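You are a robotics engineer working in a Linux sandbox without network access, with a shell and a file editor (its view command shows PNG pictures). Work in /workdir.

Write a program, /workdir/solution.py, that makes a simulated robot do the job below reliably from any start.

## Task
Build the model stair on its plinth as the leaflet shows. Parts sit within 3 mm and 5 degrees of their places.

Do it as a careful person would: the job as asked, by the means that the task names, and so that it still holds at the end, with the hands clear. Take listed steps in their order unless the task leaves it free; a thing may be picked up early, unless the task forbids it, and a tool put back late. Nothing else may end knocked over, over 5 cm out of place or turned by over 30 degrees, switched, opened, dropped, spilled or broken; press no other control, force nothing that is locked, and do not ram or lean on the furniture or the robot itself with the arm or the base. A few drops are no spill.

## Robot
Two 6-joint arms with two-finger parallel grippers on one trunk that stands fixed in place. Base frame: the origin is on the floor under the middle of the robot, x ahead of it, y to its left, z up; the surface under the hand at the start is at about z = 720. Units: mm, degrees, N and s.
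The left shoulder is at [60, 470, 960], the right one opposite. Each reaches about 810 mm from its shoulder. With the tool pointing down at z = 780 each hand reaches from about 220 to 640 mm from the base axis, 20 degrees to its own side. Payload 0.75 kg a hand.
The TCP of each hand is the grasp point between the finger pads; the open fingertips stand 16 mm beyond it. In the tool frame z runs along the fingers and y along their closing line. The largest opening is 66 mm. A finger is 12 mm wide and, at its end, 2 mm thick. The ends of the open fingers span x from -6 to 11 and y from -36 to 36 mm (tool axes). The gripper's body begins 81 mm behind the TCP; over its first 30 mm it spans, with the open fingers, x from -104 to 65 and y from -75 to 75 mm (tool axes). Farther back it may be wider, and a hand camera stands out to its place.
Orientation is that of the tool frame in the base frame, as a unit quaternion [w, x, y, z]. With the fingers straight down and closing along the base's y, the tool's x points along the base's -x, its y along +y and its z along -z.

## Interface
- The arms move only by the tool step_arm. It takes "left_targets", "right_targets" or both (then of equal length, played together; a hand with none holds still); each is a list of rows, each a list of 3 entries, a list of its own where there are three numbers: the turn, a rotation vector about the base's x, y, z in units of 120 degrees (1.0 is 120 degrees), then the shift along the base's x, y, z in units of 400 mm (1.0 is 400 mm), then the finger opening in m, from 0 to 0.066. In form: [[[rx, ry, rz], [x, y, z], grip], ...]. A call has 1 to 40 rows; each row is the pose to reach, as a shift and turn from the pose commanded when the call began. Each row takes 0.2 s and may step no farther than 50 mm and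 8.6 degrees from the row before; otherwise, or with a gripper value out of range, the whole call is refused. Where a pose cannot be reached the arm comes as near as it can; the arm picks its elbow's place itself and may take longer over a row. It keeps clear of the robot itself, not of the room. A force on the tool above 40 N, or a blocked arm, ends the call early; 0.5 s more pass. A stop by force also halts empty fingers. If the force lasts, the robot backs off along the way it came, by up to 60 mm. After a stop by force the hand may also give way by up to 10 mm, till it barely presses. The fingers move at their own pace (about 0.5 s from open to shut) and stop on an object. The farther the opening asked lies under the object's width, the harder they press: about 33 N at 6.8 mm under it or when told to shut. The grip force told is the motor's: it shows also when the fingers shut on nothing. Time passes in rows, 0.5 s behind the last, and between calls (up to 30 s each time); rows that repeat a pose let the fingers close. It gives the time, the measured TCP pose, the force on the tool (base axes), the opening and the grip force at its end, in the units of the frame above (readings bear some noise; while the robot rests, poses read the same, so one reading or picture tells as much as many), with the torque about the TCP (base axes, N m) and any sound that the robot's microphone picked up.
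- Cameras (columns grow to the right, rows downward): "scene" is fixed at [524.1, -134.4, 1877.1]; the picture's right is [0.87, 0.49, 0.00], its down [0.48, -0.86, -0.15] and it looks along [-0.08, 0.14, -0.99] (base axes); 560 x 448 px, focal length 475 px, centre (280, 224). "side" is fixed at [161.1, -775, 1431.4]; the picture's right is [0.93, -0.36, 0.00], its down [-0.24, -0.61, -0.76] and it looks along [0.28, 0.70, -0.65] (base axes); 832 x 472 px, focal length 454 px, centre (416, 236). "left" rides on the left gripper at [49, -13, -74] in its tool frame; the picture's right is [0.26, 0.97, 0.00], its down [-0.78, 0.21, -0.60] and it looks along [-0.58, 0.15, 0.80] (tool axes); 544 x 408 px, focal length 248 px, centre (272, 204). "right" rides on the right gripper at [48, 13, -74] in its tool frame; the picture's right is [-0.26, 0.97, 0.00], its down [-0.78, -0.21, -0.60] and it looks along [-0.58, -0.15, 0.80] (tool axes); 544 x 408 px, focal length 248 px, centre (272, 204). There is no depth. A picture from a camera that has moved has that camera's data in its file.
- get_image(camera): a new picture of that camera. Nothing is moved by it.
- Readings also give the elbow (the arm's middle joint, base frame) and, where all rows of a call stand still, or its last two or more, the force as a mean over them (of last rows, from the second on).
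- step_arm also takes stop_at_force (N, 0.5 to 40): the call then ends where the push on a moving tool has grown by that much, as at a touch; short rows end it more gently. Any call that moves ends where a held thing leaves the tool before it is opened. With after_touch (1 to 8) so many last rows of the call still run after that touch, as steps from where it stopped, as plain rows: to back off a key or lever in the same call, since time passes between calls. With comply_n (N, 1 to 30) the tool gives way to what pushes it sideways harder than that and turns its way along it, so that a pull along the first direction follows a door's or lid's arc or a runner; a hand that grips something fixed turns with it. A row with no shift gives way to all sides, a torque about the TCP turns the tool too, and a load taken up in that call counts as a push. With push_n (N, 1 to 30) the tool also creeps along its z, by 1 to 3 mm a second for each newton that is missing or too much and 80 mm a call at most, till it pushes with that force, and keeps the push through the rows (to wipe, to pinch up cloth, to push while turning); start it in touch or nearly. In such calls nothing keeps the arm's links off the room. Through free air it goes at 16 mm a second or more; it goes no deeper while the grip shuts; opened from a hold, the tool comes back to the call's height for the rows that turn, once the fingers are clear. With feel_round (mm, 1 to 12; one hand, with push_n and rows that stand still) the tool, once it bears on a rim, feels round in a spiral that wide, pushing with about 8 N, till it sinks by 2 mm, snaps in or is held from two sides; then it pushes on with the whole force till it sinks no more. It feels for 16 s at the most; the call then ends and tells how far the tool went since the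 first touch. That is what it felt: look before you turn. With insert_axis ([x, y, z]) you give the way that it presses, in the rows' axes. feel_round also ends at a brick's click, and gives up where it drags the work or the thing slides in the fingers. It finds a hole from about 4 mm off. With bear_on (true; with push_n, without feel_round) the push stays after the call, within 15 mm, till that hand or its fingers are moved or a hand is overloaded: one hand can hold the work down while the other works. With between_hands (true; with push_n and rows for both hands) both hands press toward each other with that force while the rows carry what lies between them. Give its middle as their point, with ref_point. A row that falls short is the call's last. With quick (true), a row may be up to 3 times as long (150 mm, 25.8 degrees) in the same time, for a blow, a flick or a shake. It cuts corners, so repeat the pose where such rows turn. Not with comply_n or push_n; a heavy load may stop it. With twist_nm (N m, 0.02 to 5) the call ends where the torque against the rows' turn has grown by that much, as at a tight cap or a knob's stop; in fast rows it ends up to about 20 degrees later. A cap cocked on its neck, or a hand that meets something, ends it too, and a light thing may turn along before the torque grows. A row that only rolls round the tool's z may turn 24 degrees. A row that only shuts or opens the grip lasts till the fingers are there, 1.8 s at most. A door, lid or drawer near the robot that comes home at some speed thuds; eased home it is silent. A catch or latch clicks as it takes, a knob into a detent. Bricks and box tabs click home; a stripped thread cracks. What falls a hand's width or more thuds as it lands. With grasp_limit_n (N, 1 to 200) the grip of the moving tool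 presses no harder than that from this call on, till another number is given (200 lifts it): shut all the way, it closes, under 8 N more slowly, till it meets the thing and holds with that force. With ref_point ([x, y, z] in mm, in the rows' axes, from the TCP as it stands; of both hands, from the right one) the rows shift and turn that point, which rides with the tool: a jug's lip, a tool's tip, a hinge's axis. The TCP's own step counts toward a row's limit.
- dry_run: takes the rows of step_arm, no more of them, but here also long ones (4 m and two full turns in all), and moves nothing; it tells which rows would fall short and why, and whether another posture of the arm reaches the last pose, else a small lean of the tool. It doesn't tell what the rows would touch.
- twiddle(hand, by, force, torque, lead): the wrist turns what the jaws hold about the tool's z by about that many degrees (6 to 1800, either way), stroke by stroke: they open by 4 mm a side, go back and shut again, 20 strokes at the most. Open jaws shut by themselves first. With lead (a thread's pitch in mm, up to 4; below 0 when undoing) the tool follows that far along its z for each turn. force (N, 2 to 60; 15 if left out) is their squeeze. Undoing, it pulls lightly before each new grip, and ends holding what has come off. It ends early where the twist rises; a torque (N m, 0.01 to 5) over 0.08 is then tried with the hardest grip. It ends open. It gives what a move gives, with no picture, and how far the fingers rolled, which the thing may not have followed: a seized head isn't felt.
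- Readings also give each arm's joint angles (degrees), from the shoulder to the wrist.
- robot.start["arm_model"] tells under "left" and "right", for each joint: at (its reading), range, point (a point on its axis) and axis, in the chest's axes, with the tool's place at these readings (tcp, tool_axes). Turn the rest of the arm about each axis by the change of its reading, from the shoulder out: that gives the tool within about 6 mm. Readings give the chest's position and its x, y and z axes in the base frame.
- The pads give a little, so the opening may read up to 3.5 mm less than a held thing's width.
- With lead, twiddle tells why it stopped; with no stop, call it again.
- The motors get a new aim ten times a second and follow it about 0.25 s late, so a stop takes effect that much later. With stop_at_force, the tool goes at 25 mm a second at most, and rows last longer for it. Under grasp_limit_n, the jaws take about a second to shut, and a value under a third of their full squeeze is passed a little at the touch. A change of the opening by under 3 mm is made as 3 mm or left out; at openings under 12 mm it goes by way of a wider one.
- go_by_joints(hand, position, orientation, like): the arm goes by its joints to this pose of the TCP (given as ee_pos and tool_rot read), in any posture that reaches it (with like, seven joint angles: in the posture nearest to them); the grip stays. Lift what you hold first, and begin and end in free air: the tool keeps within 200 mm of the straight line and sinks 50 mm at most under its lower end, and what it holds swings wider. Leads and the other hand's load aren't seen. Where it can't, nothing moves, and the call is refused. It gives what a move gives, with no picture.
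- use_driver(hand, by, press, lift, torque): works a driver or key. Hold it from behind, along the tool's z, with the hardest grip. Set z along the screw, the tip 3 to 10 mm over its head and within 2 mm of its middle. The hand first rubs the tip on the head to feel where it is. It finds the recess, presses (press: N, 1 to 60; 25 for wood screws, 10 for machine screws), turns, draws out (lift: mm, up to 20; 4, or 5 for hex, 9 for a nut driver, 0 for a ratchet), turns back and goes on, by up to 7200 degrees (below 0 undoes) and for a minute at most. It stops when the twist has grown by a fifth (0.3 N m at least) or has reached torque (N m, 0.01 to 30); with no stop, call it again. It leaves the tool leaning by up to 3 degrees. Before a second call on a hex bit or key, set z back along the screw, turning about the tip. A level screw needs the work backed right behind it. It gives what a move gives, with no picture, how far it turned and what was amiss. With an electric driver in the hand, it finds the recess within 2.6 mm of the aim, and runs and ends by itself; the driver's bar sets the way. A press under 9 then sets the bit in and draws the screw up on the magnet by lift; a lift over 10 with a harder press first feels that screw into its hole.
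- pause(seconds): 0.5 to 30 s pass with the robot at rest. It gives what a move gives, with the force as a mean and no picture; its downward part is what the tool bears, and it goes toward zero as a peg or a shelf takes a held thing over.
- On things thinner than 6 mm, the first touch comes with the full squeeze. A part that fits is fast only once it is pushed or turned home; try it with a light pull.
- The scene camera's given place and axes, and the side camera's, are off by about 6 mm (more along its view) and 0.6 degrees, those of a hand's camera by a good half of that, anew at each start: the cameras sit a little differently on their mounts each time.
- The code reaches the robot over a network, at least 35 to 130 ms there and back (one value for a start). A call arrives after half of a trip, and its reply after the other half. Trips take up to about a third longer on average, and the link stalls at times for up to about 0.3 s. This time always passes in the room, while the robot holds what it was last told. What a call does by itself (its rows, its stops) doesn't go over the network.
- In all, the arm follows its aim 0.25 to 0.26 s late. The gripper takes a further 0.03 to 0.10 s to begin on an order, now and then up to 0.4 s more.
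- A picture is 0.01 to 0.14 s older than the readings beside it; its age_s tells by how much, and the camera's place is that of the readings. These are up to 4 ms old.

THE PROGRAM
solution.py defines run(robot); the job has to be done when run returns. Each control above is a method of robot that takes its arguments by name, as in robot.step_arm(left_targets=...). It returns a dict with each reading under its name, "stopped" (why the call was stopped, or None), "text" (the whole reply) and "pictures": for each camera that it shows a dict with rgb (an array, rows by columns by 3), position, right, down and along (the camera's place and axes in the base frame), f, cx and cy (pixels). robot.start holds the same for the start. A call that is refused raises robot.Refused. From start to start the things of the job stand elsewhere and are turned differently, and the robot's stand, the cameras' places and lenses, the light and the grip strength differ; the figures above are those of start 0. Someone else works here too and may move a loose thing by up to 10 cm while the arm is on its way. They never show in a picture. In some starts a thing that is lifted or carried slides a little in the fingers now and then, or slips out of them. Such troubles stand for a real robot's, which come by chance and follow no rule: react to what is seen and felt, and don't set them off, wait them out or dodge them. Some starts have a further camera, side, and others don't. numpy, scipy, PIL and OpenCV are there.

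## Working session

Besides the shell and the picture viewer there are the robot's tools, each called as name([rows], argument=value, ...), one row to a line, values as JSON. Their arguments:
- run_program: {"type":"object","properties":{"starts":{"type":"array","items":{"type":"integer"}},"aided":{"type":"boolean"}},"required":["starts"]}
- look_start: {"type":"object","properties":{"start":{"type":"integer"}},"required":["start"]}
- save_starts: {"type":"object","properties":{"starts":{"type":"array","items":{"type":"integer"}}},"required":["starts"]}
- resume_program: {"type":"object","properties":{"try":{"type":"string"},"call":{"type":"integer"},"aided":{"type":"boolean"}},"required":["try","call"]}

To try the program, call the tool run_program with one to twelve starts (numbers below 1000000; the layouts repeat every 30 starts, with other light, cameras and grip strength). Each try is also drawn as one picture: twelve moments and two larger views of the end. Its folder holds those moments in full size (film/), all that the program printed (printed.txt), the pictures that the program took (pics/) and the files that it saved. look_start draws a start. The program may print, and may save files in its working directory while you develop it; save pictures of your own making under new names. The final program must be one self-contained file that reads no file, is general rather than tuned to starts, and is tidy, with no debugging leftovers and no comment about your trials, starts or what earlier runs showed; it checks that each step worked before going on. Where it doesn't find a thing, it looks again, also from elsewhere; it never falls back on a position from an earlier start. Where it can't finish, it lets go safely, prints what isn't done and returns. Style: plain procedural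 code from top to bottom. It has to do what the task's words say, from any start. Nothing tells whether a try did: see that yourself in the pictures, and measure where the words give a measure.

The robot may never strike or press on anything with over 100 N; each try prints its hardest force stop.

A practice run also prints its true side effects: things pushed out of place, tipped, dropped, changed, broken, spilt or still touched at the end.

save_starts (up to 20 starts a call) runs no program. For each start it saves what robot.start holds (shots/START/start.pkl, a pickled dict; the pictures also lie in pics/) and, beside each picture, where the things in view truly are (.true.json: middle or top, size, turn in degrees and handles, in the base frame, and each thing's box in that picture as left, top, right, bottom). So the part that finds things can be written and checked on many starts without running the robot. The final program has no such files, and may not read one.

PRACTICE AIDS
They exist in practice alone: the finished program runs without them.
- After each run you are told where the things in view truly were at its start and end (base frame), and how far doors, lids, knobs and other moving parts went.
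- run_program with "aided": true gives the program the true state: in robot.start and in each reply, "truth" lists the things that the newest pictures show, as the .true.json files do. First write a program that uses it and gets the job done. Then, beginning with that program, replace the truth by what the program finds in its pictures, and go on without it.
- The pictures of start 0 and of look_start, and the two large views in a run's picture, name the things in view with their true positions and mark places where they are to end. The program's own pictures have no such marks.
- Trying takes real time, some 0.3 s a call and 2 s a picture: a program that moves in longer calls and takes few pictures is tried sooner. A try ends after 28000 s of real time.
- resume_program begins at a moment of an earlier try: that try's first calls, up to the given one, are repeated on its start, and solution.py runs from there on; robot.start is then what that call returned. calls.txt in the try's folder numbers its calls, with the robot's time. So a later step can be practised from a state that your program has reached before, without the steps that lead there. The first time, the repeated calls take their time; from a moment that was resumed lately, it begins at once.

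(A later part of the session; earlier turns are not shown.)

run_program(starts=[153,155,174,178,190,150,151,152,154,156,157,158], aided=false)

```text
start 153: the program ran to its end; ended at 2003 s after 1065 calls; force stops 0; side effects: none; picture: runs/050_start153/film.png
truly, at the start (base frame, mm): plain string middle [615.0, -310.0, 790.0], turned -90.0 degrees; bored string middle [675.0, -310.0, 790.0], turned -90.0 degrees; riser middle [615.0, 322.0, 739.0], turned -90.0 degrees; tread middle [454.0, 394.0, 732.0], turned -85.0 degrees; spindle middle [505.0, -235.0, 786.0], turned -90.0 degrees; riser middle [615.0, 284.0, 739.0], turned -90.0 degrees; tread middle [448.0, 302.0, 732.0], turned -86.0 degrees; spindle middle [505.0, -275.0, 786.0], turned -90.0 degrees; riser middle [615.0, 246.0, 739.0], turned -90.0 degrees; tread middle [439.0, 216.0, 732.0], turned -93.0 degrees; spindle middle [505.0, -315.0, 786.0], turned -90.0 degrees; riser middle [615.0, 208.0, 739.0], turned -90.0 degrees; tread middle [467.0, 137.0, 732.0], turned -90.0 degrees; spindle middle [505.0, -355.0, 786.0], turned -90.0 degrees; handrail middle [528.0, -53.0, 728.0], turned -89.0 degrees; short newel post middle [457.0, -430.0, 804.0], turned -90.0 degrees
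truly, at the end (base frame, mm): plain string middle [573.0, -1.0, 796.0], turned -90.0 degrees; bored string middle [657.0, -1.0, 796.0], turned -90.0 degrees; riser middle [615.0, -52.0, 839.0], turned 90.0 degrees; tread middle [615.0, -21.0, 828.0], turned -90.0 degrees; spindle middle [657.0, 67.0, 814.0], turned 89.0 degrees; riser middle [615.0, -8.0, 809.0], turned 90.0 degrees; tread middle [615.0, -65.0, 858.0], turned -90.0 degrees; spindle middle [657.0, 23.0, 844.0], turned 49.0 degrees; riser middle [615.0, 36.0, 779.0], turned -90.0 degrees; tread middle [615.0, 23.0, 798.0], turned -90.0 degrees; spindle middle [657.0, -21.0, 874.0], turned -10.0 degrees; tread middle [616.0, 67.0, 768.0], turned -90.0 degrees; spindle middle [657.0, -65.0, 904.0], turned -11.0 degrees; handrail middle [657.0, 0.0, 923.0], turned -90.0 degrees; short newel post middle [657.0, 108.0, 804.0], turned 90.0 degrees; newel cap middle [657.0, 108.0, 892.0], turned -89.0 degrees
The stair is built.

start 155: the program ran to its end; ended at 1946 s after 951 calls; force stops 0; side effects: none; picture: runs/050_start155/film.png
truly, at the start (base frame, mm): plain string middle [465.0, -410.0, 790.0], turned -90.0 degrees; bored string middle [525.0, -410.0, 790.0], turned -90.0 degrees; riser middle [465.0, 222.0, 739.0], turned -90.0 degrees; tread middle [299.0, 291.0, 732.0], turned -93.0 degrees; spindle middle [355.0, -335.0, 786.0], turned -90.0 degrees; riser middle [465.0, 184.0, 739.0], turned -90.0 degrees; tread middle [292.0, 198.0, 732.0], turned -95.0 degrees; spindle middle [355.0, -375.0, 786.0], turned -90.0 degrees; riser middle [465.0, 146.0, 739.0], turned -90.0 degrees; tread middle [289.0, 121.0, 732.0], turned -90.0 degrees; spindle middle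 [355.0, -415.0, 786.0], turned -90.0 degrees; riser middle [465.0, 108.0, 739.0], turned -90.0 degrees; tread middle [307.0, 52.0, 732.0], turned -91.0 degrees; spindle middle [355.0, -455.0, 786.0], turned -90.0 degrees; handrail middle [312.0, -189.0, 728.0], turned -91.0 degrees; short newel post middle [307.0, -530.0, 804.0], turned -90.0 degrees
truly, at the end (base frame, mm): plain string middle [423.0, -101.0, 796.0], turned -90.0 degrees; bored string middle [507.0, -101.0, 796.0], turned -90.0 degrees; riser middle [465.0, -151.0, 839.0], turned 90.0 degrees; tread middle [465.0, -33.0, 768.0], turned -90.0 degrees; spindle middle [507.0, -33.0, 814.0], turned 91.0 degrees; riser middle [465.0, -107.0, 809.0], turned 90.0 degrees; tread middle [465.0, -165.0, 858.0], turned -90.0 degrees; riser middle [465.0, -63.0, 779.0], turned 90.0 degrees; tread middle [465.0, -121.0, 828.0], turned -90.0 degrees; spindle middle [507.0, -120.0, 874.0], turned 11.0 degrees; riser middle [465.0, -19.0, 749.0], turned -90.0 degrees; tread middle [466.0, -76.0, 798.0], turned -90.0 degrees; spindle middle [507.0, -164.0, 904.0], turned -9.0 degrees; handrail middle [507.0, -99.0, 923.0], turned -90.0 degrees; short newel post middle [507.0, 8.0, 804.0], turned -89.0 degrees; newel cap middle [507.0, -205.0, 1029.0], turned -90.0 degrees
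The stair is built.

start 174: the program ran to its end; ended at 1772 s after 901 calls; force stops 0; side effects: none; picture: runs/050_start174/film.png
truly, at the start (base frame, mm): plain string middle [465.0, -210.0, 790.0], turned -90.0 degrees; bored string middle [525.0, -210.0, 790.0], turned -90.0 degrees; riser middle [465.0, 422.0, 739.0], turned -90.0 degrees; tread middle [303.0, 491.0, 732.0], turned -99.0 degrees; spindle middle [355.0, -135.0, 786.0], turned -90.0 degrees; riser middle [465.0, 384.0, 739.0], turned -90.0 degrees; tread middle [302.0, 408.0, 732.0], turned -90.0 degrees; spindle middle [355.0, -175.0, 786.0], turned -90.0 degrees; riser middle [465.0, 346.0, 739.0], turned -90.0 degrees; tread middle [302.0, 326.0, 732.0], turned -91.0 degrees; spindle middle [355.0, -215.0, 786.0], turned -90.0 degrees; riser middle [465.0, 308.0, 739.0], turned -90.0 degrees; tread middle [303.0, 246.0, 732.0], turned -97.0 degrees; spindle middle [355.0, -255.0, 786.0], turned -90.0 degrees; handrail middle [608.0, 30.0, 728.0], turned 81.0 degrees; short newel post middle [307.0, -330.0, 804.0], turned -90.0 degrees
truly, at the end (base frame, mm): plain string middle [423.0, 99.0, 797.0], turned -90.0 degrees; bored string middle [507.0, 99.0, 796.0], turned -90.0 degrees; riser middle [465.0, 49.0, 839.0], turned -90.0 degrees; tread middle [465.0, 123.0, 798.0], turned -90.0 degrees; spindle middle [507.0, 167.0, 814.0], turned -11.0 degrees; riser middle [465.0, 93.0, 809.0], turned -90.0 degrees; tread middle [466.0, 167.0, 768.0], turned -90.0 degrees; spindle middle [507.0, 123.0, 844.0], turned -31.0 degrees; riser middle [465.0, 136.0, 779.0], turned -90.0 degrees; tread middle [465.0, 35.0, 858.0], turned -90.0 degrees; spindle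 middle [507.0, 79.0, 874.0], turned 10.0 degrees; riser middle [465.0, 181.0, 749.0], turned -90.0 degrees; tread middle [465.0, 79.0, 828.0], turned -90.0 degrees; spindle middle [507.0, 35.0, 904.0], turned -11.0 degrees; handrail middle [506.0, 101.0, 923.0], turned -90.0 degrees; short newel post middle [507.0, 208.0, 804.0], turned -90.0 degrees
The stair is built.

start 178: the program ran to its end; ended at 1685 s after 877 calls; force stops 0; side effects: none; picture: runs/050_start178/film.png
truly, at the start (base frame, mm): plain string middle [465.0, -360.0, 790.0], turned -90.0 degrees; bored string middle [525.0, -360.0, 790.0], turned -90.0 degrees; riser middle [465.0, 272.0, 739.0], turned -90.0 degrees; tread middle [296.0, 342.0, 732.0], turned -90.0 degrees; spindle middle [355.0, -285.0, 786.0], turned -90.0 degrees; riser middle [465.0, 234.0, 739.0], turned -90.0 degrees; tread middle [305.0, 254.0, 732.0], turned -93.0 degrees; spindle middle [355.0, -325.0, 786.0], turned -90.0 degrees; riser middle [465.0, 196.0, 739.0], turned -90.0 degrees; tread middle [305.0, 172.0, 732.0], turned -83.0 degrees; spindle middle [355.0, -365.0, 786.0], turned -90.0 degrees; riser middle [465.0, 158.0, 739.0], turned -90.0 degrees; tread middle [302.0, 91.0, 732.0], turned -90.0 degrees; spindle middle [355.0, -405.0, 786.0], turned -90.0 degrees; handrail middle [359.0, -112.0, 728.0], turned -85.0 degrees; short newel post middle [307.0, -480.0, 804.0], turned -90.0 degrees
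truly, at the end (base frame, mm): plain string middle [423.0, -51.0, 797.0], turned -90.0 degrees; bored string middle [507.0, -51.0, 796.0], turned -90.0 degrees; riser middle [465.0, -101.0, 839.0], turned 90.0 degrees; tread middle [465.0, -26.0, 798.0], turned -90.0 degrees; spindle middle [507.0, 18.0, 814.0], turned 27.0 degrees; riser middle [465.0, -57.0, 809.0], turned -90.0 degrees; tread middle [465.0, -70.0, 828.0], turned -90.0 degrees; spindle middle [507.0, -27.0, 844.0], turned 70.0 degrees; riser middle [465.0, -13.0, 779.0], turned -90.0 degrees; tread middle [465.0, -115.0, 858.0], turned -91.0 degrees; spindle middle [507.0, -71.0, 874.0], turned 10.0 degrees; riser middle [465.0, 31.0, 749.0], turned -90.0 degrees; tread middle [465.0, 18.0, 768.0], turned -91.0 degrees; spindle middle [507.0, -115.0, 904.0], turned 170.0 degrees; handrail middle [507.0, -49.0, 923.0], turned -90.0 degrees; short newel post middle [507.0, 58.0, 804.0], turned 89.0 degrees
The stair is built.

start 190: the program ran to its end; ended at 2730 s after 1159 calls; force stops 1, the hardest at 40 N; side effects: none; picture: runs/050_start190/film.png
truly, at the start (base frame, mm): plain string middle [565.0, -360.0, 790.0], turned -90.0 degrees; bored string middle [625.0, -360.0, 790.0], turned -90.0 degrees; riser middle [565.0, 272.0, 739.0], turned -90.0 degrees; tread middle [388.0, 333.0, 732.0], turned -90.0 degrees; spindle middle [455.0, -285.0, 786.0], turned -90.0 degrees; riser middle [565.0, 234.0, 739.0], turned -90.0 degrees; tread middle [404.0, 259.0, 732.0], turned -95.0 degrees; spindle middle [455.0, -325.0, 786.0], turned -90.0 degrees; riser middle [565.0, 196.0, 739.0], turned -90.0 degrees; tread middle [395.0, 180.0, 732.0], turned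 -87.0 degrees; spindle middle [455.0, -365.0, 786.0], turned -90.0 degrees; riser middle [565.0, 158.0, 739.0], turned -90.0 degrees; tread middle [393.0, 95.0, 732.0], turned -90.0 degrees; spindle middle [455.0, -405.0, 786.0], turned -90.0 degrees; handrail middle [512.0, -361.0, 728.0], turned 88.0 degrees; short newel post middle [407.0, -480.0, 804.0], turned -90.0 degrees
truly, at the end (base frame, mm): plain string middle [524.0, -51.0, 797.0], turned -90.0 degrees; bored string middle [607.0, -51.0, 796.0], turned -90.0 degrees; riser middle [565.0, -101.0, 839.0], turned 90.0 degrees; tread middle [565.0, -115.0, 858.0], turned -90.0 degrees; spindle middle [607.0, 18.0, 814.0], turned 9.0 degrees; riser middle [565.0, -57.0, 809.0], turned 90.0 degrees; tread middle [565.0, 18.0, 768.0], turned -90.0 degrees; spindle middle [607.0, -27.0, 844.0], turned -70.0 degrees; riser middle [565.0, -13.0, 779.0], turned -90.0 degrees; tread middle [565.0, -70.0, 828.0], turned -90.0 degrees; spindle middle [607.0, -71.0, 874.0], turned 10.0 degrees; riser middle [565.0, 31.0, 749.0], turned -90.0 degrees; tread middle [566.0, -26.0, 798.0], turned -90.0 degrees; spindle middle [607.0, -115.0, 904.0], turned -10.0 degrees; handrail middle [607.0, -49.0, 923.0], turned -90.0 degrees; short newel post middle [607.0, 58.0, 804.0], turned 90.0 degrees
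The stair is built.

start 150: the program ran to its end; ended at 2435 s after 1409 calls; force stops 0; side effects: none; picture: runs/050_start150/film.png
truly, at the start (base frame, mm): plain string middle [515.0, -260.0, 790.0], turned -90.0 degrees; bored string middle [575.0, -260.0, 790.0], turned -90.0 degrees; riser middle [515.0, 372.0, 739.0], turned -90.0 degrees; tread middle [340.0, 444.0, 732.0], turned -86.0 degrees; spindle middle [405.0, -185.0, 786.0], turned -90.0 degrees; riser middle [515.0, 334.0, 739.0], turned -90.0 degrees; tread middle [345.0, 366.0, 732.0], turned -84.0 degrees; spindle middle [405.0, -225.0, 786.0], turned -90.0 degrees; riser middle [515.0, 296.0, 739.0], turned -90.0 degrees; tread middle [350.0, 278.0, 732.0], turned -103.0 degrees; spindle middle [405.0, -265.0, 786.0], turned -90.0 degrees; riser middle [515.0, 258.0, 739.0], turned -90.0 degrees; tread middle [352.0, 190.0, 732.0], turned -90.0 degrees; spindle middle [405.0, -305.0, 786.0], turned -90.0 degrees; handrail middle [357.0, -18.0, 728.0], turned -74.0 degrees; short newel post middle [357.0, -380.0, 804.0], turned -90.0 degrees
truly, at the end (base frame, mm): plain string middle [473.0, 49.0, 796.0], turned -90.0 degrees; bored string middle [557.0, 49.0, 796.0], turned -90.0 degrees; riser middle [514.0, -1.0, 839.0], turned -90.0 degrees; tread middle [515.0, -15.0, 858.0], turned -90.0 degrees; spindle middle [557.0, 117.0, 814.0], turned -13.0 degrees; riser middle [515.0, 42.0, 809.0], turned -90.0 degrees; tread middle [515.0, 74.0, 798.0], turned -90.0 degrees; spindle middle [557.0, 73.0, 844.0], turned 30.0 degrees; riser middle [515.0, 86.0, 779.0], turned -90.0 degrees; tread middle [515.0, 29.0, 828.0], turned -90.0 degrees; spindle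 middle [557.0, 29.0, 874.0], turned 10.0 degrees; riser middle [515.0, 131.0, 749.0], turned -90.0 degrees; tread middle [515.0, 117.0, 768.0], turned -90.0 degrees; spindle middle [557.0, -15.0, 904.0], turned -149.0 degrees; handrail middle [557.0, 51.0, 923.0], turned -90.0 degrees; short newel post middle [557.0, 158.0, 804.0], turned -90.0 degrees
The stair is built.

start 151: the program ran to its end; ended at 1785 s after 770 calls; force stops 0; side effects: none; picture: runs/050_start151/film.png
truly, at the start (base frame, mm): plain string middle [515.0, -260.0, 790.0], turned -90.0 degrees; bored string middle [575.0, -260.0, 790.0], turned -90.0 degrees; riser middle [515.0, 372.0, 739.0], turned -90.0 degrees; tread middle [352.0, 443.0, 732.0], turned -90.0 degrees; spindle middle [405.0, -185.0, 786.0], turned -90.0 degrees; riser middle [515.0, 334.0, 739.0], turned -90.0 degrees; tread middle [347.0, 353.0, 732.0], turned -83.0 degrees; spindle middle [405.0, -225.0, 786.0], turned -90.0 degrees; riser middle [515.0, 296.0, 739.0], turned -90.0 degrees; tread middle [356.0, 273.0, 732.0], turned -88.0 degrees; spindle middle [405.0, -265.0, 786.0], turned -90.0 degrees; riser middle [515.0, 258.0, 739.0], turned -90.0 degrees; tread middle [352.0, 191.0, 732.0], turned -90.0 degrees; spindle middle [405.0, -305.0, 786.0], turned -90.0 degrees; handrail middle [408.0, 10.0, 728.0], turned -93.0 degrees; short newel post middle [357.0, -380.0, 804.0], turned -90.0 degrees
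truly, at the end (base frame, mm): plain string middle [473.0, 49.0, 796.0], turned -90.0 degrees; bored string middle [557.0, 49.0, 796.0], turned -90.0 degrees; riser middle [512.0, -1.0, 783.0], turned -90.0 degrees; tread middle [515.0, 73.0, 798.0], turned -90.0 degrees; spindle middle [405.0, -185.0, 786.0], turned -90.0 degrees; riser middle [520.0, 43.0, 781.0], turned 89.0 degrees; tread middle [347.0, 353.0, 732.0], turned -83.0 degrees; spindle middle [405.0, -225.0, 786.0], turned -90.0 degrees; riser middle [515.0, 87.0, 779.0], turned -90.0 degrees; tread middle [515.0, 117.0, 768.0], turned -90.0 degrees; spindle middle [405.0, -265.0, 786.0], turned -90.0 degrees; riser middle [515.0, 131.0, 749.0], turned -90.0 degrees; tread middle [352.0, 191.0, 732.0], turned -90.0 degrees; spindle middle [405.0, -305.0, 786.0], turned -90.0 degrees; handrail middle [408.0, 10.0, 728.0], turned -93.0 degrees; short newel post middle [357.0, -380.0, 804.0], turned -90.0 degrees
Not done: riser 4, tread 3, tread 4, short post, tall post, spindle 1, spindle 2, spindle 3, spindle 4, handrail, lower cap, upper cap

start 152: the program ran to its end; ended at 1872 s after 955 calls; force stops 0; side effects: none; picture: runs/050_start152/film.png
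truly, at the start (base frame, mm): plain string middle [465.0, -360.0, 790.0], turned -90.0 degrees; bored string middle [525.0, -360.0, 790.0], turned -90.0 degrees; riser middle [465.0, 272.0, 739.0], turned -90.0 degrees; tread middle [316.0, 328.0, 732.0], turned -90.0 degrees; spindle middle [355.0, -285.0, 786.0], turned -90.0 degrees; riser middle [465.0, 234.0, 739.0], turned -90.0 degrees; tread middle [311.0, 250.0, 732.0], turned -92.0 degrees; spindle middle [355.0, -325.0, 786.0], turned -90.0 degrees; riser middle [465.0, 196.0, 739.0], turned -90.0 degrees; tread middle [302.0, 175.0, 732.0], turned -90.0 degrees; spindle middle [355.0, -365.0, 786.0], turned -90.0 degrees; riser middle [465.0, 158.0, 739.0], turned -90.0 degrees; tread middle [302.0, 96.0, 732.0], turned -85.0 degrees; spindle middle [355.0, -405.0, 786.0], turned -90.0 degrees; handrail middle [353.0, -115.0, 728.0], turned -95.0 degrees; short newel post middle [307.0, -480.0, 804.0], turned -90.0 degrees
truly, at the end (base frame, mm): plain string middle [423.0, -51.0, 796.0], turned -90.0 degrees; bored string middle [507.0, -51.0, 796.0], turned -90.0 degrees; riser middle [465.0, -101.0, 839.0], turned 90.0 degrees; tread middle [465.0, 17.0, 768.0], turned -90.0 degrees; spindle middle [507.0, 18.0, 814.0], turned 28.0 degrees; riser middle [465.0, -57.0, 809.0], turned -90.0 degrees; tread middle [465.0, -26.0, 798.0], turned -90.0 degrees; spindle middle [507.0, -26.0, 844.0], turned 70.0 degrees; riser middle [465.0, -13.0, 779.0], turned -90.0 degrees; tread middle [466.0, -115.0, 858.0], turned -91.0 degrees; spindle middle [507.0, -70.0, 874.0], turned 11.0 degrees; riser middle [465.0, 31.0, 749.0], turned -90.0 degrees; tread middle [466.0, -71.0, 828.0], turned -90.0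 degrees; spindle middle [507.0, -114.0, 904.0], turned 170.0 degrees; handrail middle [507.0, -49.0, 923.0], turned -90.0 degrees; short newel post middle [507.0, 58.0, 804.0], turned -90.0 degrees
The stair is built.

start 154: the program ran to its end; ended at 1768 s after 931 calls; force stops 0; side effects: none; picture: runs/050_start154/film.png
truly, at the start (base frame, mm): plain string middle [565.0, -360.0, 790.0], turned -90.0 degrees; bored string middle [625.0, -360.0, 790.0], turned -90.0 degrees; riser middle [565.0, 272.0, 739.0], turned -90.0 degrees; tread middle [402.0, 342.0, 732.0], turned -90.0 degrees; spindle middle [455.0, -285.0, 786.0], turned -90.0 degrees; riser middle [565.0, 234.0, 739.0], turned -90.0 degrees; tread middle [409.0, 267.0, 732.0], turned -95.0 degrees; spindle middle [455.0, -325.0, 786.0], turned -90.0 degrees; riser middle [565.0, 196.0, 739.0], turned -90.0 degrees; tread middle [407.0, 184.0, 732.0], turned -92.0 degrees; spindle middle [455.0, -365.0, 786.0], turned -90.0 degrees; riser middle [565.0, 158.0, 739.0], turned -90.0 degrees; tread middle [413.0, 92.0, 732.0], turned -84.0 degrees; spindle middle [455.0, -405.0, 786.0], turned -90.0 degrees; handrail middle [440.0, -116.0, 728.0], turned -90.0 degrees; short newel post middle [407.0, -480.0, 804.0], turned -90.0 degrees
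truly, at the end (base frame, mm): plain string middle [523.0, -51.0, 796.0], turned -90.0 degrees; bored string middle [607.0, -51.0, 796.0], turned -90.0 degrees; riser middle [565.0, -101.0, 839.0], turned 91.0 degrees; tread middle [565.0, -71.0, 828.0], turned -90.0 degrees; spindle middle [607.0, 18.0, 814.0], turned -50.0 degrees; riser middle [565.0, -57.0, 809.0], turned 90.0 degrees; tread middle [565.0, -26.0, 798.0], turned -90.0 degrees; spindle middle [607.0, -27.0, 844.0], turned -11.0 degrees; riser middle [565.0, -13.0, 779.0], turned -90.0 degrees; tread middle [566.0, 18.0, 768.0], turned -90.0 degrees; spindle middle [607.0, -70.0, 874.0], turned 10.0 degrees; riser middle [565.0, 31.0, 749.0], turned -90.0 degrees; tread middle [565.0, -115.0, 858.0], turned -90.0 degrees; spindle middle [607.0, -115.0, 904.0], turned -150.0 degrees; handrail middle [607.0, -50.0, 923.0], turned -90.0 degrees; short newel post middle [607.0, 58.0, 804.0], turned -90.0 degrees
The stair is built.

start 156: the program ran to its end; ended at 1991 s after 1089 calls; force stops 0; side effects: none; picture: runs/050_start156/film.png
truly, at the start (base frame, mm): plain string middle [465.0, -210.0, 790.0], turned -90.0 degrees; bored string middle [525.0, -210.0, 790.0], turned -90.0 degrees; riser middle [465.0, 422.0, 739.0], turned -90.0 degrees; tread middle [301.0, 487.0, 732.0], turned -82.0 degrees; spindle middle [355.0, -135.0, 786.0], turned -90.0 degrees; riser middle [465.0, 384.0, 739.0], turned -90.0 degrees; tread middle [306.0, 395.0, 732.0], turned -93.0 degrees; spindle middle [355.0, -175.0, 786.0], turned -90.0 degrees; riser middle [465.0, 346.0, 739.0], turned -90.0 degrees; tread middle [299.0, 317.0, 732.0], turned -92.0 degrees;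 spindle middle [355.0, -215.0, 786.0], turned -90.0 degrees; riser middle [465.0, 308.0, 739.0], turned -90.0 degrees; tread middle [301.0, 240.0, 732.0], turned -87.0 degrees; spindle middle [355.0, -255.0, 786.0], turned -90.0 degrees; handrail middle [344.0, 36.0, 728.0], turned -92.0 degrees; short newel post middle [307.0, -330.0, 804.0], turned -90.0 degrees
truly, at the end (base frame, mm): plain string middle [423.0, 99.0, 797.0], turned -90.0 degrees; bored string middle [507.0, 99.0, 796.0], turned -90.0 degrees; riser middle [465.0, 49.0, 839.0], turned -90.0 degrees; tread middle [465.0, 36.0, 858.0], turned -90.0 degrees; spindle middle [507.0, 167.0, 814.0], turned -12.0 degrees; riser middle [465.0, 92.0, 809.0], turned -90.0 degrees; tread middle [465.0, 167.0, 768.0], turned -91.0 degrees; spindle middle [507.0, 123.0, 844.0], turned -50.0 degrees; riser middle [465.0, 137.0, 779.0], turned -90.0 degrees; tread middle [465.0, 79.0, 828.0], turned -90.0 degrees; spindle middle [507.0, 79.0, 874.0], turned 10.0 degrees; riser middle [465.0, 181.0, 749.0], turned -90.0 degrees; tread middle [465.0, 123.0, 798.0], turned -90.0 degrees; spindle middle [507.0, 35.0, 904.0], turned 150.0 degrees; handrail middle [507.0, 101.0, 923.0], turned -90.0 degrees; short newel post middle [507.0, 208.0, 804.0], turned -90.0 degrees
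The stair is built.

start 157: the program ran to its end; ended at 2558 s after 1449 calls; force stops 0; side effects: none; picture: runs/050_start157/film.png
truly, at the start (base frame, mm): plain string middle [515.0, -410.0, 790.0], turned -90.0 degrees; bored string middle [575.0, -410.0, 790.0], turned -90.0 degrees; riser middle [515.0, 222.0, 739.0], turned -90.0 degrees; tread middle [338.0, 279.0, 732.0], turned -90.0 degrees; spindle middle [405.0, -335.0, 786.0], turned -90.0 degrees; riser middle [515.0, 184.0, 739.0], turned -90.0 degrees; tread middle [354.0, 200.0, 732.0], turned -87.0 degrees; spindle middle [405.0, -375.0, 786.0], turned -90.0 degrees; riser middle [515.0, 146.0, 739.0], turned -90.0 degrees; tread middle [352.0, 124.0, 732.0], turned -90.0 degrees; spindle middle [405.0, -415.0, 786.0], turned -90.0 degrees; riser middle [515.0, 108.0, 739.0], turned -90.0 degrees; tread middle [362.0, 43.0, 732.0], turned -95.0 degrees; spindle middle [405.0, -455.0, 786.0], turned -90.0 degrees; handrail middle [333.0, -194.0, 728.0], turned 62.0 degrees; short newel post middle [357.0, -530.0, 804.0], turned -90.0 degrees
truly, at the end (base frame, mm): plain string middle [473.0, -101.0, 796.0], turned -90.0 degrees; bored string middle [557.0, -101.0, 796.0], turned -90.0 degrees; riser middle [515.0, -151.0, 839.0], turned 90.0 degrees; tread middle [515.0, -165.0, 858.0], turned -91.0 degrees; spindle middle [557.0, -32.0, 814.0], turned 28.0 degrees; riser middle [515.0, -108.0, 809.0], turned 90.0 degrees; tread middle [515.0, -121.0, 828.0], turned -90.0 degrees; spindle middle [557.0, -77.0, 844.0], turned 72.0 degrees; riser middle [515.0, -63.0, 779.0], turned 90.0 degrees; tread middle [515.0, -77.0, 798.0], turned -90.0 degrees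; spindle middle [557.0, -121.0, 874.0], turned 10.0 degrees; riser middle [515.0, -19.0, 749.0], turned -90.0 degrees; tread middle [515.0, -32.0, 768.0], turned -90.0 degrees; spindle middle [557.0, -164.0, 904.0], turned -169.0 degrees; handrail middle [557.0, -99.0, 923.0], turned -90.0 degrees; short newel post middle [557.0, 8.0, 804.0], turned -90.0 degrees
The stair is built.

start 158: the program ran to its end; ended at 1963 s after 1048 calls; force stops 0; side effects: none; picture: runs/050_start158/film.png
truly, at the start (base frame, mm): plain string middle [565.0, -310.0, 790.0], turned -90.0 degrees; bored string middle [625.0, -310.0, 790.0], turned -90.0 degrees; riser middle [565.0, 322.0, 739.0], turned -90.0 degrees; tread middle [392.0, 393.0, 732.0], turned -84.0 degrees; spindle middle [455.0, -235.0, 786.0], turned -90.0 degrees; riser middle [565.0, 284.0, 739.0], turned -90.0 degrees; tread middle [406.0, 296.0, 732.0], turned -91.0 degrees; spindle middle [455.0, -275.0, 786.0], turned -90.0 degrees; riser middle [565.0, 246.0, 739.0], turned -90.0 degrees; tread middle [413.0, 216.0, 732.0], turned -84.0 degrees; spindle middle [455.0, -315.0, 786.0], turned -90.0 degrees; riser middle [565.0, 208.0, 739.0], turned -90.0 degrees; tread middle [402.0, 140.0, 732.0], turned -90.0 degrees; spindle middle [455.0, -355.0, 786.0], turned -90.0 degrees; handrail middle [460.0, -43.0, 728.0], turned -92.0 degrees; short newel post middle [407.0, -430.0, 804.0], turned -90.0 degrees
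truly, at the end (base frame, mm): plain string middle [523.0, -1.0, 796.0], turned -90.0 degrees; bored string middle [607.0, -1.0, 796.0], turned -90.0 degrees; riser middle [565.0, -51.0, 839.0], turned 90.0 degrees; tread middle [565.0, -65.0, 858.0], turned -90.0 degrees; spindle middle [607.0, 68.0, 814.0], turned 32.0 degrees; riser middle [565.0, -7.0, 809.0], turned -90.0 degrees; tread middle [565.0, -21.0, 828.0], turned -90.0 degrees; spindle middle [607.0, 23.0, 844.0], turned -50.0 degrees; riser middle [565.0, 37.0, 779.0], turned -90.0 degrees; tread middle [565.0, 23.0, 798.0], turned -90.0 degrees; spindle middle [607.0, -21.0, 874.0], turned 30.0 degrees; riser middle [565.0, 81.0, 749.0], turned -90.0 degrees; tread middle [565.0, 67.0, 768.0], turned -90.0 degrees; spindle middle [607.0, -65.0, 904.0], turned -149.0 degrees; handrail middle [607.0, 1.0, 923.0], turned -90.0 degrees; short newel post middle [607.0, 108.0, 804.0], turned 90.0 degrees
The stair is built.
```

View /workdir/runs/050_start151/film.png

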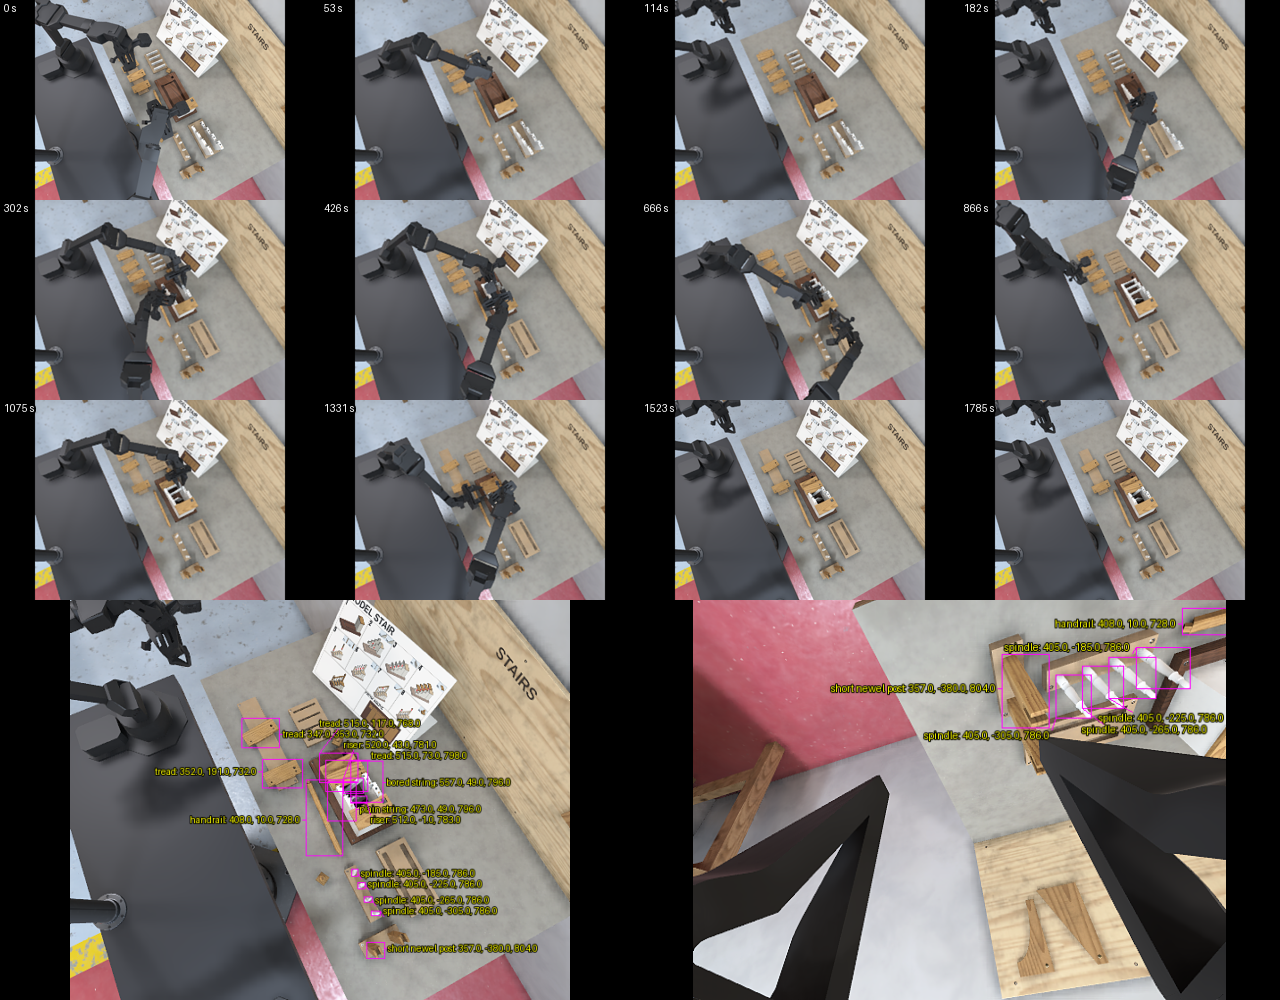

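```bash
cd /workdir; ls runs/050_start151 runs/050_start151/film; ls runs/050_start151/pics | wc -l; head -c 1500 runs/050_start151/calls.txt; cat src/c_kit.py
```

```text
runs/050_start151:
calls.txt
film
film.png
pics
printed.txt
solution.py

runs/050_start151/film:
00_0s.png
01_53s.png
02_114s.png
03_182s.png
04_302s.png
05_426s.png
06_666s.png
07_866s.png
08_1075s.png
09_1331s.png
10_1523s.png
11_1785s.png
682
1 2.5 s go_by_joints
2 6.6 s step_arm
3 7.7 s go_by_joints
4 11.9 s step_arm
5 12.1 s get_image
6 13.1 s get_image
7 23.9 s step_arm
8 24.0 s get_image
9 32.1 s step_arm
10 32.3 s get_image
11 41.6 s step_arm
12 43.9 s step_arm
13 44.0 s get_image
14 53.2 s step_arm
15 55.3 s step_arm
16 55.5 s get_image
17 63.2 s step_arm
18 67.4 s step_arm
19 67.5 s get_image
20 74.8 s step_arm
21 75.0 s get_image
22 84.4 s step_arm
23 90.1 s step_arm
24 90.3 s get_image
25 94.2 s step_arm
26 94.3 s get_image
27 102.1 s step_arm
28 114.0 s step_arm
29 118.8 s step_arm
30 118.9 s get_image
31 121.1 s step_arm
32 122.8 s step_arm
33 124.5 s step_arm
34 124.7 s get_image
35 126.5 s step_arm
36 128.1 s step_arm
37 129.8 s step_arm
38 131.5 s step_arm
39 132.9 s step_arm
40 135.2 s step_arm
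41 135.4 s get_image
42 145.4 s step_arm
43 154.3 s step_arm
44 154.4 s get_image
45 154.6 s get_image
46 158.5 s step_arm
47 158.7 s get_image
48 158.9 s get_image
49 161.0 s step_arm
50 163.1 s step_arm
51 163.3 s get_image
52 163.4 s get_image
53 165.7 s step_arm
54 165.8 s get_image
55 166.0 s get_image
56 167.7 s step_arm
57 170.4 s step_arm
58 171.9 s step_arm
59 172.1 s get_image
60 172.2 s get_image
61 172.8 s get_image
62 173.2 s get_image
63 182.4 s step_arm
64 183.9 s step_arm
65 188.5 s step_arm
66 188.6 s get_image
67 191.1 s step_arm
68 191.2 s get_image
69 193.0 s step_arm
70 194.7 s step_arm
71 196.3 s step_arm
72 198.1 s step_arm
73 199.9 s step_arm
74 202.2 s step_arm
75 202.3 s get_image
76# ---------------------------------------------------------------- the kit
# The bench frame has its origin on the bench top under the middle of the flight; the stair rises toward -y.

GOING, RISE = 44, 30
PITCH = np.degrees(np.arctan2(RISE, GOING))
STEPS = range(4)


def plinth_shape():
    grooves = [(x - 7.15, x + 7.15, -88.1, 88.3, 12, 99) for x in (-42, 42)] + [(-42, 42, 78.7, 85.3, 14, 99)]
    base = blocks([(-72, 72, -157, 138, 0, 21.8)], WALNUT, grooves + [(34.85, 49.15, 101.85, 116.15, 5, 99)])
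    walls = blocks([(-49.3, 49.3, -144.2, -88.1, 21.8, 134.2)], WHITE, [(-34.6, 34.6, -91.1, 0, 0, 999)])
    top = blocks([(-57, 57, -148, -88.5, 134.2, 141.8)], OAK,
                 [(-35, 35, -91.1, 0, 0, 999), (34.85, 49.15, -112.15, -97.85, 0, 999)])
    return shape(base + walls + top)


def string_shape(side):
    fronts, tops = [88 - GOING * k for k in STEPS], [32 + RISE * k for k in STEPS]
    slot = (2.1, 9) if side < 0 else (-9, -2.1)
    board = blocks([(-7.1, 7.1, y - GOING, y, 0, z) for y, z in zip(fronts, tops)], WHITE,
                   [(*slot, y - 9.15, y - 3.05, z - RISE, 999) for y, z in zip(fronts, tops)])
    dowels = [(0, y - 33.2, [(z, 2.4), (z + 4.8, 2.4), (z + 7.2, 1.4)], OAK) for y, z in zip(fronts, tops)]
    return shape(board, dowels, [bore(0, y - 19.7, z, 3.1) for y, z in zip(fronts, tops) if side > 0])


def tread_shape():
    board = blocks([(-57, 57, -24, 26.1, -4, 4), (-34.3, 34.3, -26.5, -24, -4, 4)], OAK)
    holes = ((-42, -13.3, 2.7), (42, -13.3, 2.7), (42, 0.2, 3.9))
    return shape(board, holes=[bore(x, y, z, radius) for x, y, radius in holes for z in (4, -4)])


def post_shape(height):
    return shape(blocks([(-9.9, 9.9, -9.9, 9.9, 0, height), (-6.9, 6.9, -6.9, 6.9, -16, 0)], OAK,
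                        [(-4.4, 4.4, -20, 20, height - 33.5, 999)]))


def spindle_shape():
    profile = [(-20, 1.9), (-17, 2.9), (0, 2.9), (0, 5.9), (20.5, 5.9), (22, 5.3), (24.5, 5.7), (29.5, 4.8), (38, 6),
               (71, 4.2), (74.5, 5.4), (79, 4.5), (88, 4.3), (88, 3), (101, 3), (104, 1.8)]
    return shape([], [(0, 0, profile, WHITE)], step=2)


def rail_shape():
    """The handrail as it lies on the bench, its lower end toward +y."""
    level, slope = spin(EX, PITCH), np.tan(np.radians(PITCH))
    section = [(side * x, z) for side in (1, -1) for x, z in ((7.9, 0), (7.9, 12.5), (4, 17))]
    bar = hull([(x, end * 116.9 - z * slope, z) for x, z in section for end in (1, -1)], OAK)
    lower = hull(carry(frame((0, 116.9, 0)) @ level, corners_of(-4, 4, -1, 9, 1.7, 13.2)), OAK)
    upper = hull(carry(frame((0, -116.9, 0)) @ level, corners_of(-4, 4, -8.5, 1, 6.7, 19.3)), OAK)
    groove = [(3.3 * side, y, 0, 0, side, 0) for side in (1, -1) for y in np.arange(-96, 97, 4)]
    return shape([bar, lower, upper], holes=groove, step=2)


def cap_shape():
    base = hull(corners_of(-14.4, 14.4, -14.4, 14.4, 0, 10.4) + corners_of(-10.5, 10.5, -10.5, 10.5, 14, 14), OAK)
    ball = [(24.1 + 9.5 * np.sin(a), 9.5 * np.cos(a)) for a in np.radians(np.linspace(-62, 85, 11))]
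    return shape([base], [(0, 0, [(14, 4.5)] + ball, OAK)], step=1.5)


PLINTH = plinth_shape()
RACKS = [shape(blocks([box], BOARD)) for box in (
    (-18, 78, -413, -205, 0, 15.6), (-52, 52, 190, 342, 0, 11.8), (-197, -129, 95, 439, 0, 7.8),
    (-128, -92, -374, -214, 0, 23.7), (-183, -67, -451, -407, 0, 21.7))]
BENCH_TOP = shape(blocks([(-275, 410, -600, 600, -200, 0)], BENCH), step=200)
LEAFLET = shape([hull([(x, y, z) for y in (-210, 210) for x, z in ((0, 0), (150, 260), (200, 0))], PAPER)], step=8)
PAD = 3.4
PINCH = np.array([PAD, 0, 12])


def kind_of(form, stuff, pinches, turns, rests, ways, feet, step=10, snug=False, slim=False, dropped=False,
            leans=(11, -11, 22, -22)):
    """A kind of part with all the grasps on it.

    A pinch is (point, closing axis, width, how far the fingertips pass the point, cost); turns are those about z that
    leave the part the same, rests the turns in which it can lie. A way is (cost, poses) and leads into the part's place;
    its second pose is just short of touching. Feet are the points that have to meet the stair. A slim part is best
    held with its tip toward the hand's camera; a dropped one is lined up and let go without touching the stair."""
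    grasps, facts, ring = [], [], spin(EY, np.arange(0, 360, step))[:, None] @ spin(EZ, np.array([0, 180]))
    throat = np.linspace((PAD, 0, -10), (PAD, 0, -80), 15)
    for point, closing, width, beyond, cost in pinches:
        side = unit(np.cross(closing, EX if closing[2] == 1 else EZ))
        across = frame(point, np.array([side, closing, np.cross(side, closing)]).T)
        T = across @ ring.reshape(-1, 4, 4) @ frame((-PAD, 0, beyond - 16))
        buried = (depth_in(form, carry(T, throat).reshape(-1, 3)) > 0).reshape(len(T), -1).sum(1)
        T, buried = T[buried < 8], buried[buried < 8]
        free = room(carry(T, np.vstack([finger_points(width + 4)] + list(PALM_SKINS.values()))), 0, [(form, np.eye(4))], 2)
        grasps += list(T[free > 0.5])
        facts += [(width, cost + 0.4 * count) for count in buried[free > 0.5]]
    turns, middle = spin(EZ, np.arange(turns) * 360 / turns), (form['low'] + form['high']) / 2
    rests = frame(R=turn(np.array(rests))) @ frame(-middle)
    rests = frame(np.outer(carry(rests, form['corners'])[..., 2].min(1), -EZ)) @ rests
    widths, costs = np.tile(np.transpose(facts), len(turns))
    extent = form['high'] - form['low']
    inner = form['low'] + np.outer(np.arange(900), (0.8192, 0.671, 0.5497)) % 1 * extent
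    return dict(form=form, stuff=stuff, skin=skin_of(form, 7), grasps=(turns[:, None] @ grasps).reshape(-1, 4, 4),
                widths=widths, costs=costs, families=len(grasps), turns=turns, feet=np.array(feet, float),
                rests=rests, ways=ways, middle=middle, extent=extent, inner=inner[depth_in(form, inner) > 0.5][:60],
                snug=snug, slim=slim, dropped=dropped, leans=leans)


def way_down(first, above, last=(0, 0)):
    """Three poses, each at (y, z) from a part's place."""
    return [frame((0, y, z)) for y, z in (first, above, last)]


def ways_dropping(way, *drops):
    """A way, and dearer ones in which the part is let go that high over its place."""
    return [(0, way)] + [(drop / 2, way[:-1] + [frame(drop * EZ)]) for drop in drops]


def string_kind(side):
    spots = [(70, 20), (50, 20), (25, 50), (5, 50), (-15, 80), (-34, 80), (-56, 110), (-74, 110), (-20, 60), (-58, 90),
             (-74, 60), (-74, 14), (-25, 14), (25, 14)]
    pinches = [((0, y, z), EX, 14.2, 4, abs(y + 21) / 35) for y, z in spots] + [((0, -66, z), EY, 44, 3, 2) for z in (114, 117)]
    pinches += [((0, -66, 104), EY, 44, 3, 3), ((0, 71, 16), EZ, 32, 3, 5)]
    tipped = [frame((0, 88, 0)) @ pose @ spin(EX, -5.5) @ frame((0, -88, 0)) for pose in way_down((8, 40), (0, 14))]
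    return kind_of(string_shape(side), WHITE, pinches, 1, [(0, 0, 0), (0, 90, 0), (0, -90, 0), (90, 0, 0)],
                   [(0, way_down((12, 40), (1, 14))), (4, tipped)], [(0, 88, 0), (0, -88, 0)], snug=True)


def riser_kind():
    pinches = [((x, 0, z), EY, 5.6, 4, abs(x) / 30 + (z > 9) / 2) for x in (-28, -14, 0, 14, 28) for z in (8, 11, -8)]
    pinches += [((x, 0, 0), EZ, 30, 1.2, 1) for x in (-30, 0, 30)]
    return kind_of(shape(blocks([(-39.5, 39.5, -2.8, 2.8, -15, 15)], WHITE), step=2), WHITE, pinches, 2,
                   [(0, 0, 0), (90, 0, 0)], ways_dropping(way_down((4, 50), (0, 34)), 4, 9), [(-39.5, 0, -15), (39.5, 0, -15)])


def tread_kind():
    ends = [(55, 0), (56.2, 0), (57.4, 0), (55.5, 2), (57, 2), (55, -2), (56.5, -2)]
    pinches = [((side * x, 1, z), EY, 50.1, 3.5, 1 + abs(z) / 2) for x, z in ends for side in (1, -1)]
    pinches += [((x, -0.2, 0), EY, 52.6, beyond, (beyond < 4) / 2) for x in (-22, 0, 22) for beyond in (2.5, 6)]
    pinches += [((x, y, 0), EZ, 8, 4, 1.5) for x, y in ((-48, 8), (48, 8), (0, 18), (0, -18))]
    return kind_of(tread_shape(), OAK, pinches, 1, [(0, 0, 0), (0, 180, 0)], [(0, way_down((12, 36), (5, 14), (-0.2, 10.5)))],
                   [(-42, -13.3, -4), (42, -13.3, -4)], dropped=True)


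def post_kind(height):
    pinches = [((0, 0, z), axis, 19.8, 5, abs(z - 60) / 60) for z in (14, 40, 65, height - 46) for axis in (EX, EY)]
    pinches += [((0, 0, height - 16), EX, 19.8, 5, 1)]
    return kind_of(post_shape(height), OAK, pinches, 2, [(0, 0, 0), (90, 0, 0), (0, 90, 0)],
                   [(0, way_down((0, 42), (0, 20)))], [(0, 0, -16), (0, 0, 0)])


def spindle_kind():
    pinches = [((0, 0, z), EY, width, 4, abs(z - 35) / 80) for z, width in ((9, 12), (36, 12), (58, 10), (78, 9.5))]
    return kind_of(spindle_shape(), WHITE, pinches, 18, [(90, 0, 0), (-90, 0, 0)], [(0, way_down((0, 45), (0, 24)))],
                   [(0, 0, -20), (0, 0, 0)], 15, slim=True)


def rail_kind():
    pinches = [((0, y, z), axis, width, 4, abs(y) / 50) for y in np.arange(-8, 9) * 13.4 - 2
               for z, axis, width in ((7, EX, 15.8), (8.5, EZ, 17))]
    pinches += [((0, y, 2.5), EX, 15.8, 2, 4) for y in (-30, 0, 30)]
    pinches += [((0, -118, 8.5), EX, 15.8, 3, 3.5)] + [((0, y, 8.5), EX, 8, 1, 5) for y in (117, -128.5)]
    ways = [(0, [spin(EX, PITCH) @ pose @ spin(EX, -PITCH) for pose in way_down((0, 70), (0, 46))])]
    return kind_of(rail_shape(), OAK, pinches, 1, [(0, roll, 0) for roll in (0, 90, -90, 131, -131, 180)], ways,
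                   [(0, 120, 0), (0, -120, 0)])


def cap_kind():
    pinches = [((x, 0, 5.2), EY, 28.8, 3, abs(x) / 20) for x in (-8, 0, 8)]
    pinches += [((0, 0, 24.1), carry(spin(EZ, yaw) @ spin(EX, tilt), EY), 19, 4, 2 + tilt / 15)
                for yaw in range(0, 90, 10) for tilt in (0, 10, 19, 26)]
    return kind_of(cap_shape(), OAK, pinches, 4, [(0, 0, 0), (105, 0, 0)], [(0, way_down((0, 34), (0, 10)))],
                   [(10, 10, 0), (-10, -10, 0)], leans=())


def parts_list():
    """The parts in the leaflet's order: each with its place, and with its place in a rack unless it lies loose."""
    riser, tread, spindle, cap = riser_kind(), tread_kind(), spindle_kind(), cap_kind()
    rows = [('plain string', string_kind(-1), (-42, 0, 12), (0, -309, 6)),
            ('bored string', string_kind(1), (42, 0, 12), (60, -309, 6))]
    rows += [(f'riser {k + 1}', riser, (0, 81.9 - GOING * k, 29 + RISE * k), (0, 209 + 38 * k, 19)) for k in STEPS]
    rows += [(f'tread {k + 1}', tread, (0, 68.1 - GOING * k, 48 + RISE * k), None) for k in STEPS]
    rows += [('short post', post_kind(139.5), (42, 109, 22), (-158, -429, 22)),
             ('tall post', post_kind(157), (42.1, -105.4, 142), (-92, -429, 22))]
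    rows += [(f'spindle {k + 1}', spindle, (42, 68.3 - GOING * k, 52 + RISE * k), (-110, -234 - 40 * k, 24)) for k in STEPS]
    rows += [('handrail', rail_kind(), (42, 2, 193.2), None), ('lower cap', cap, (42, 109, 155), None),
             ('upper cap', cap, (42, -105, 292.5), None)]
    return [dict(name=name, kind=kind, place=frame(place) @ spin(EX, -PITCH * (name == 'handrail')), holder=None,
                 T=None if rack is None else frame(rack), racked=rack is not None, done=False, rests=kind['rests'][:1],
                 last=np.array(rack or (-160, 0, 0)), convincing=0.4,
                 racks=[frame(slot) for *_, slot in rows if rack and slot and slot[2] == rack[2]])
            for name, kind, place, rack in rows]
```

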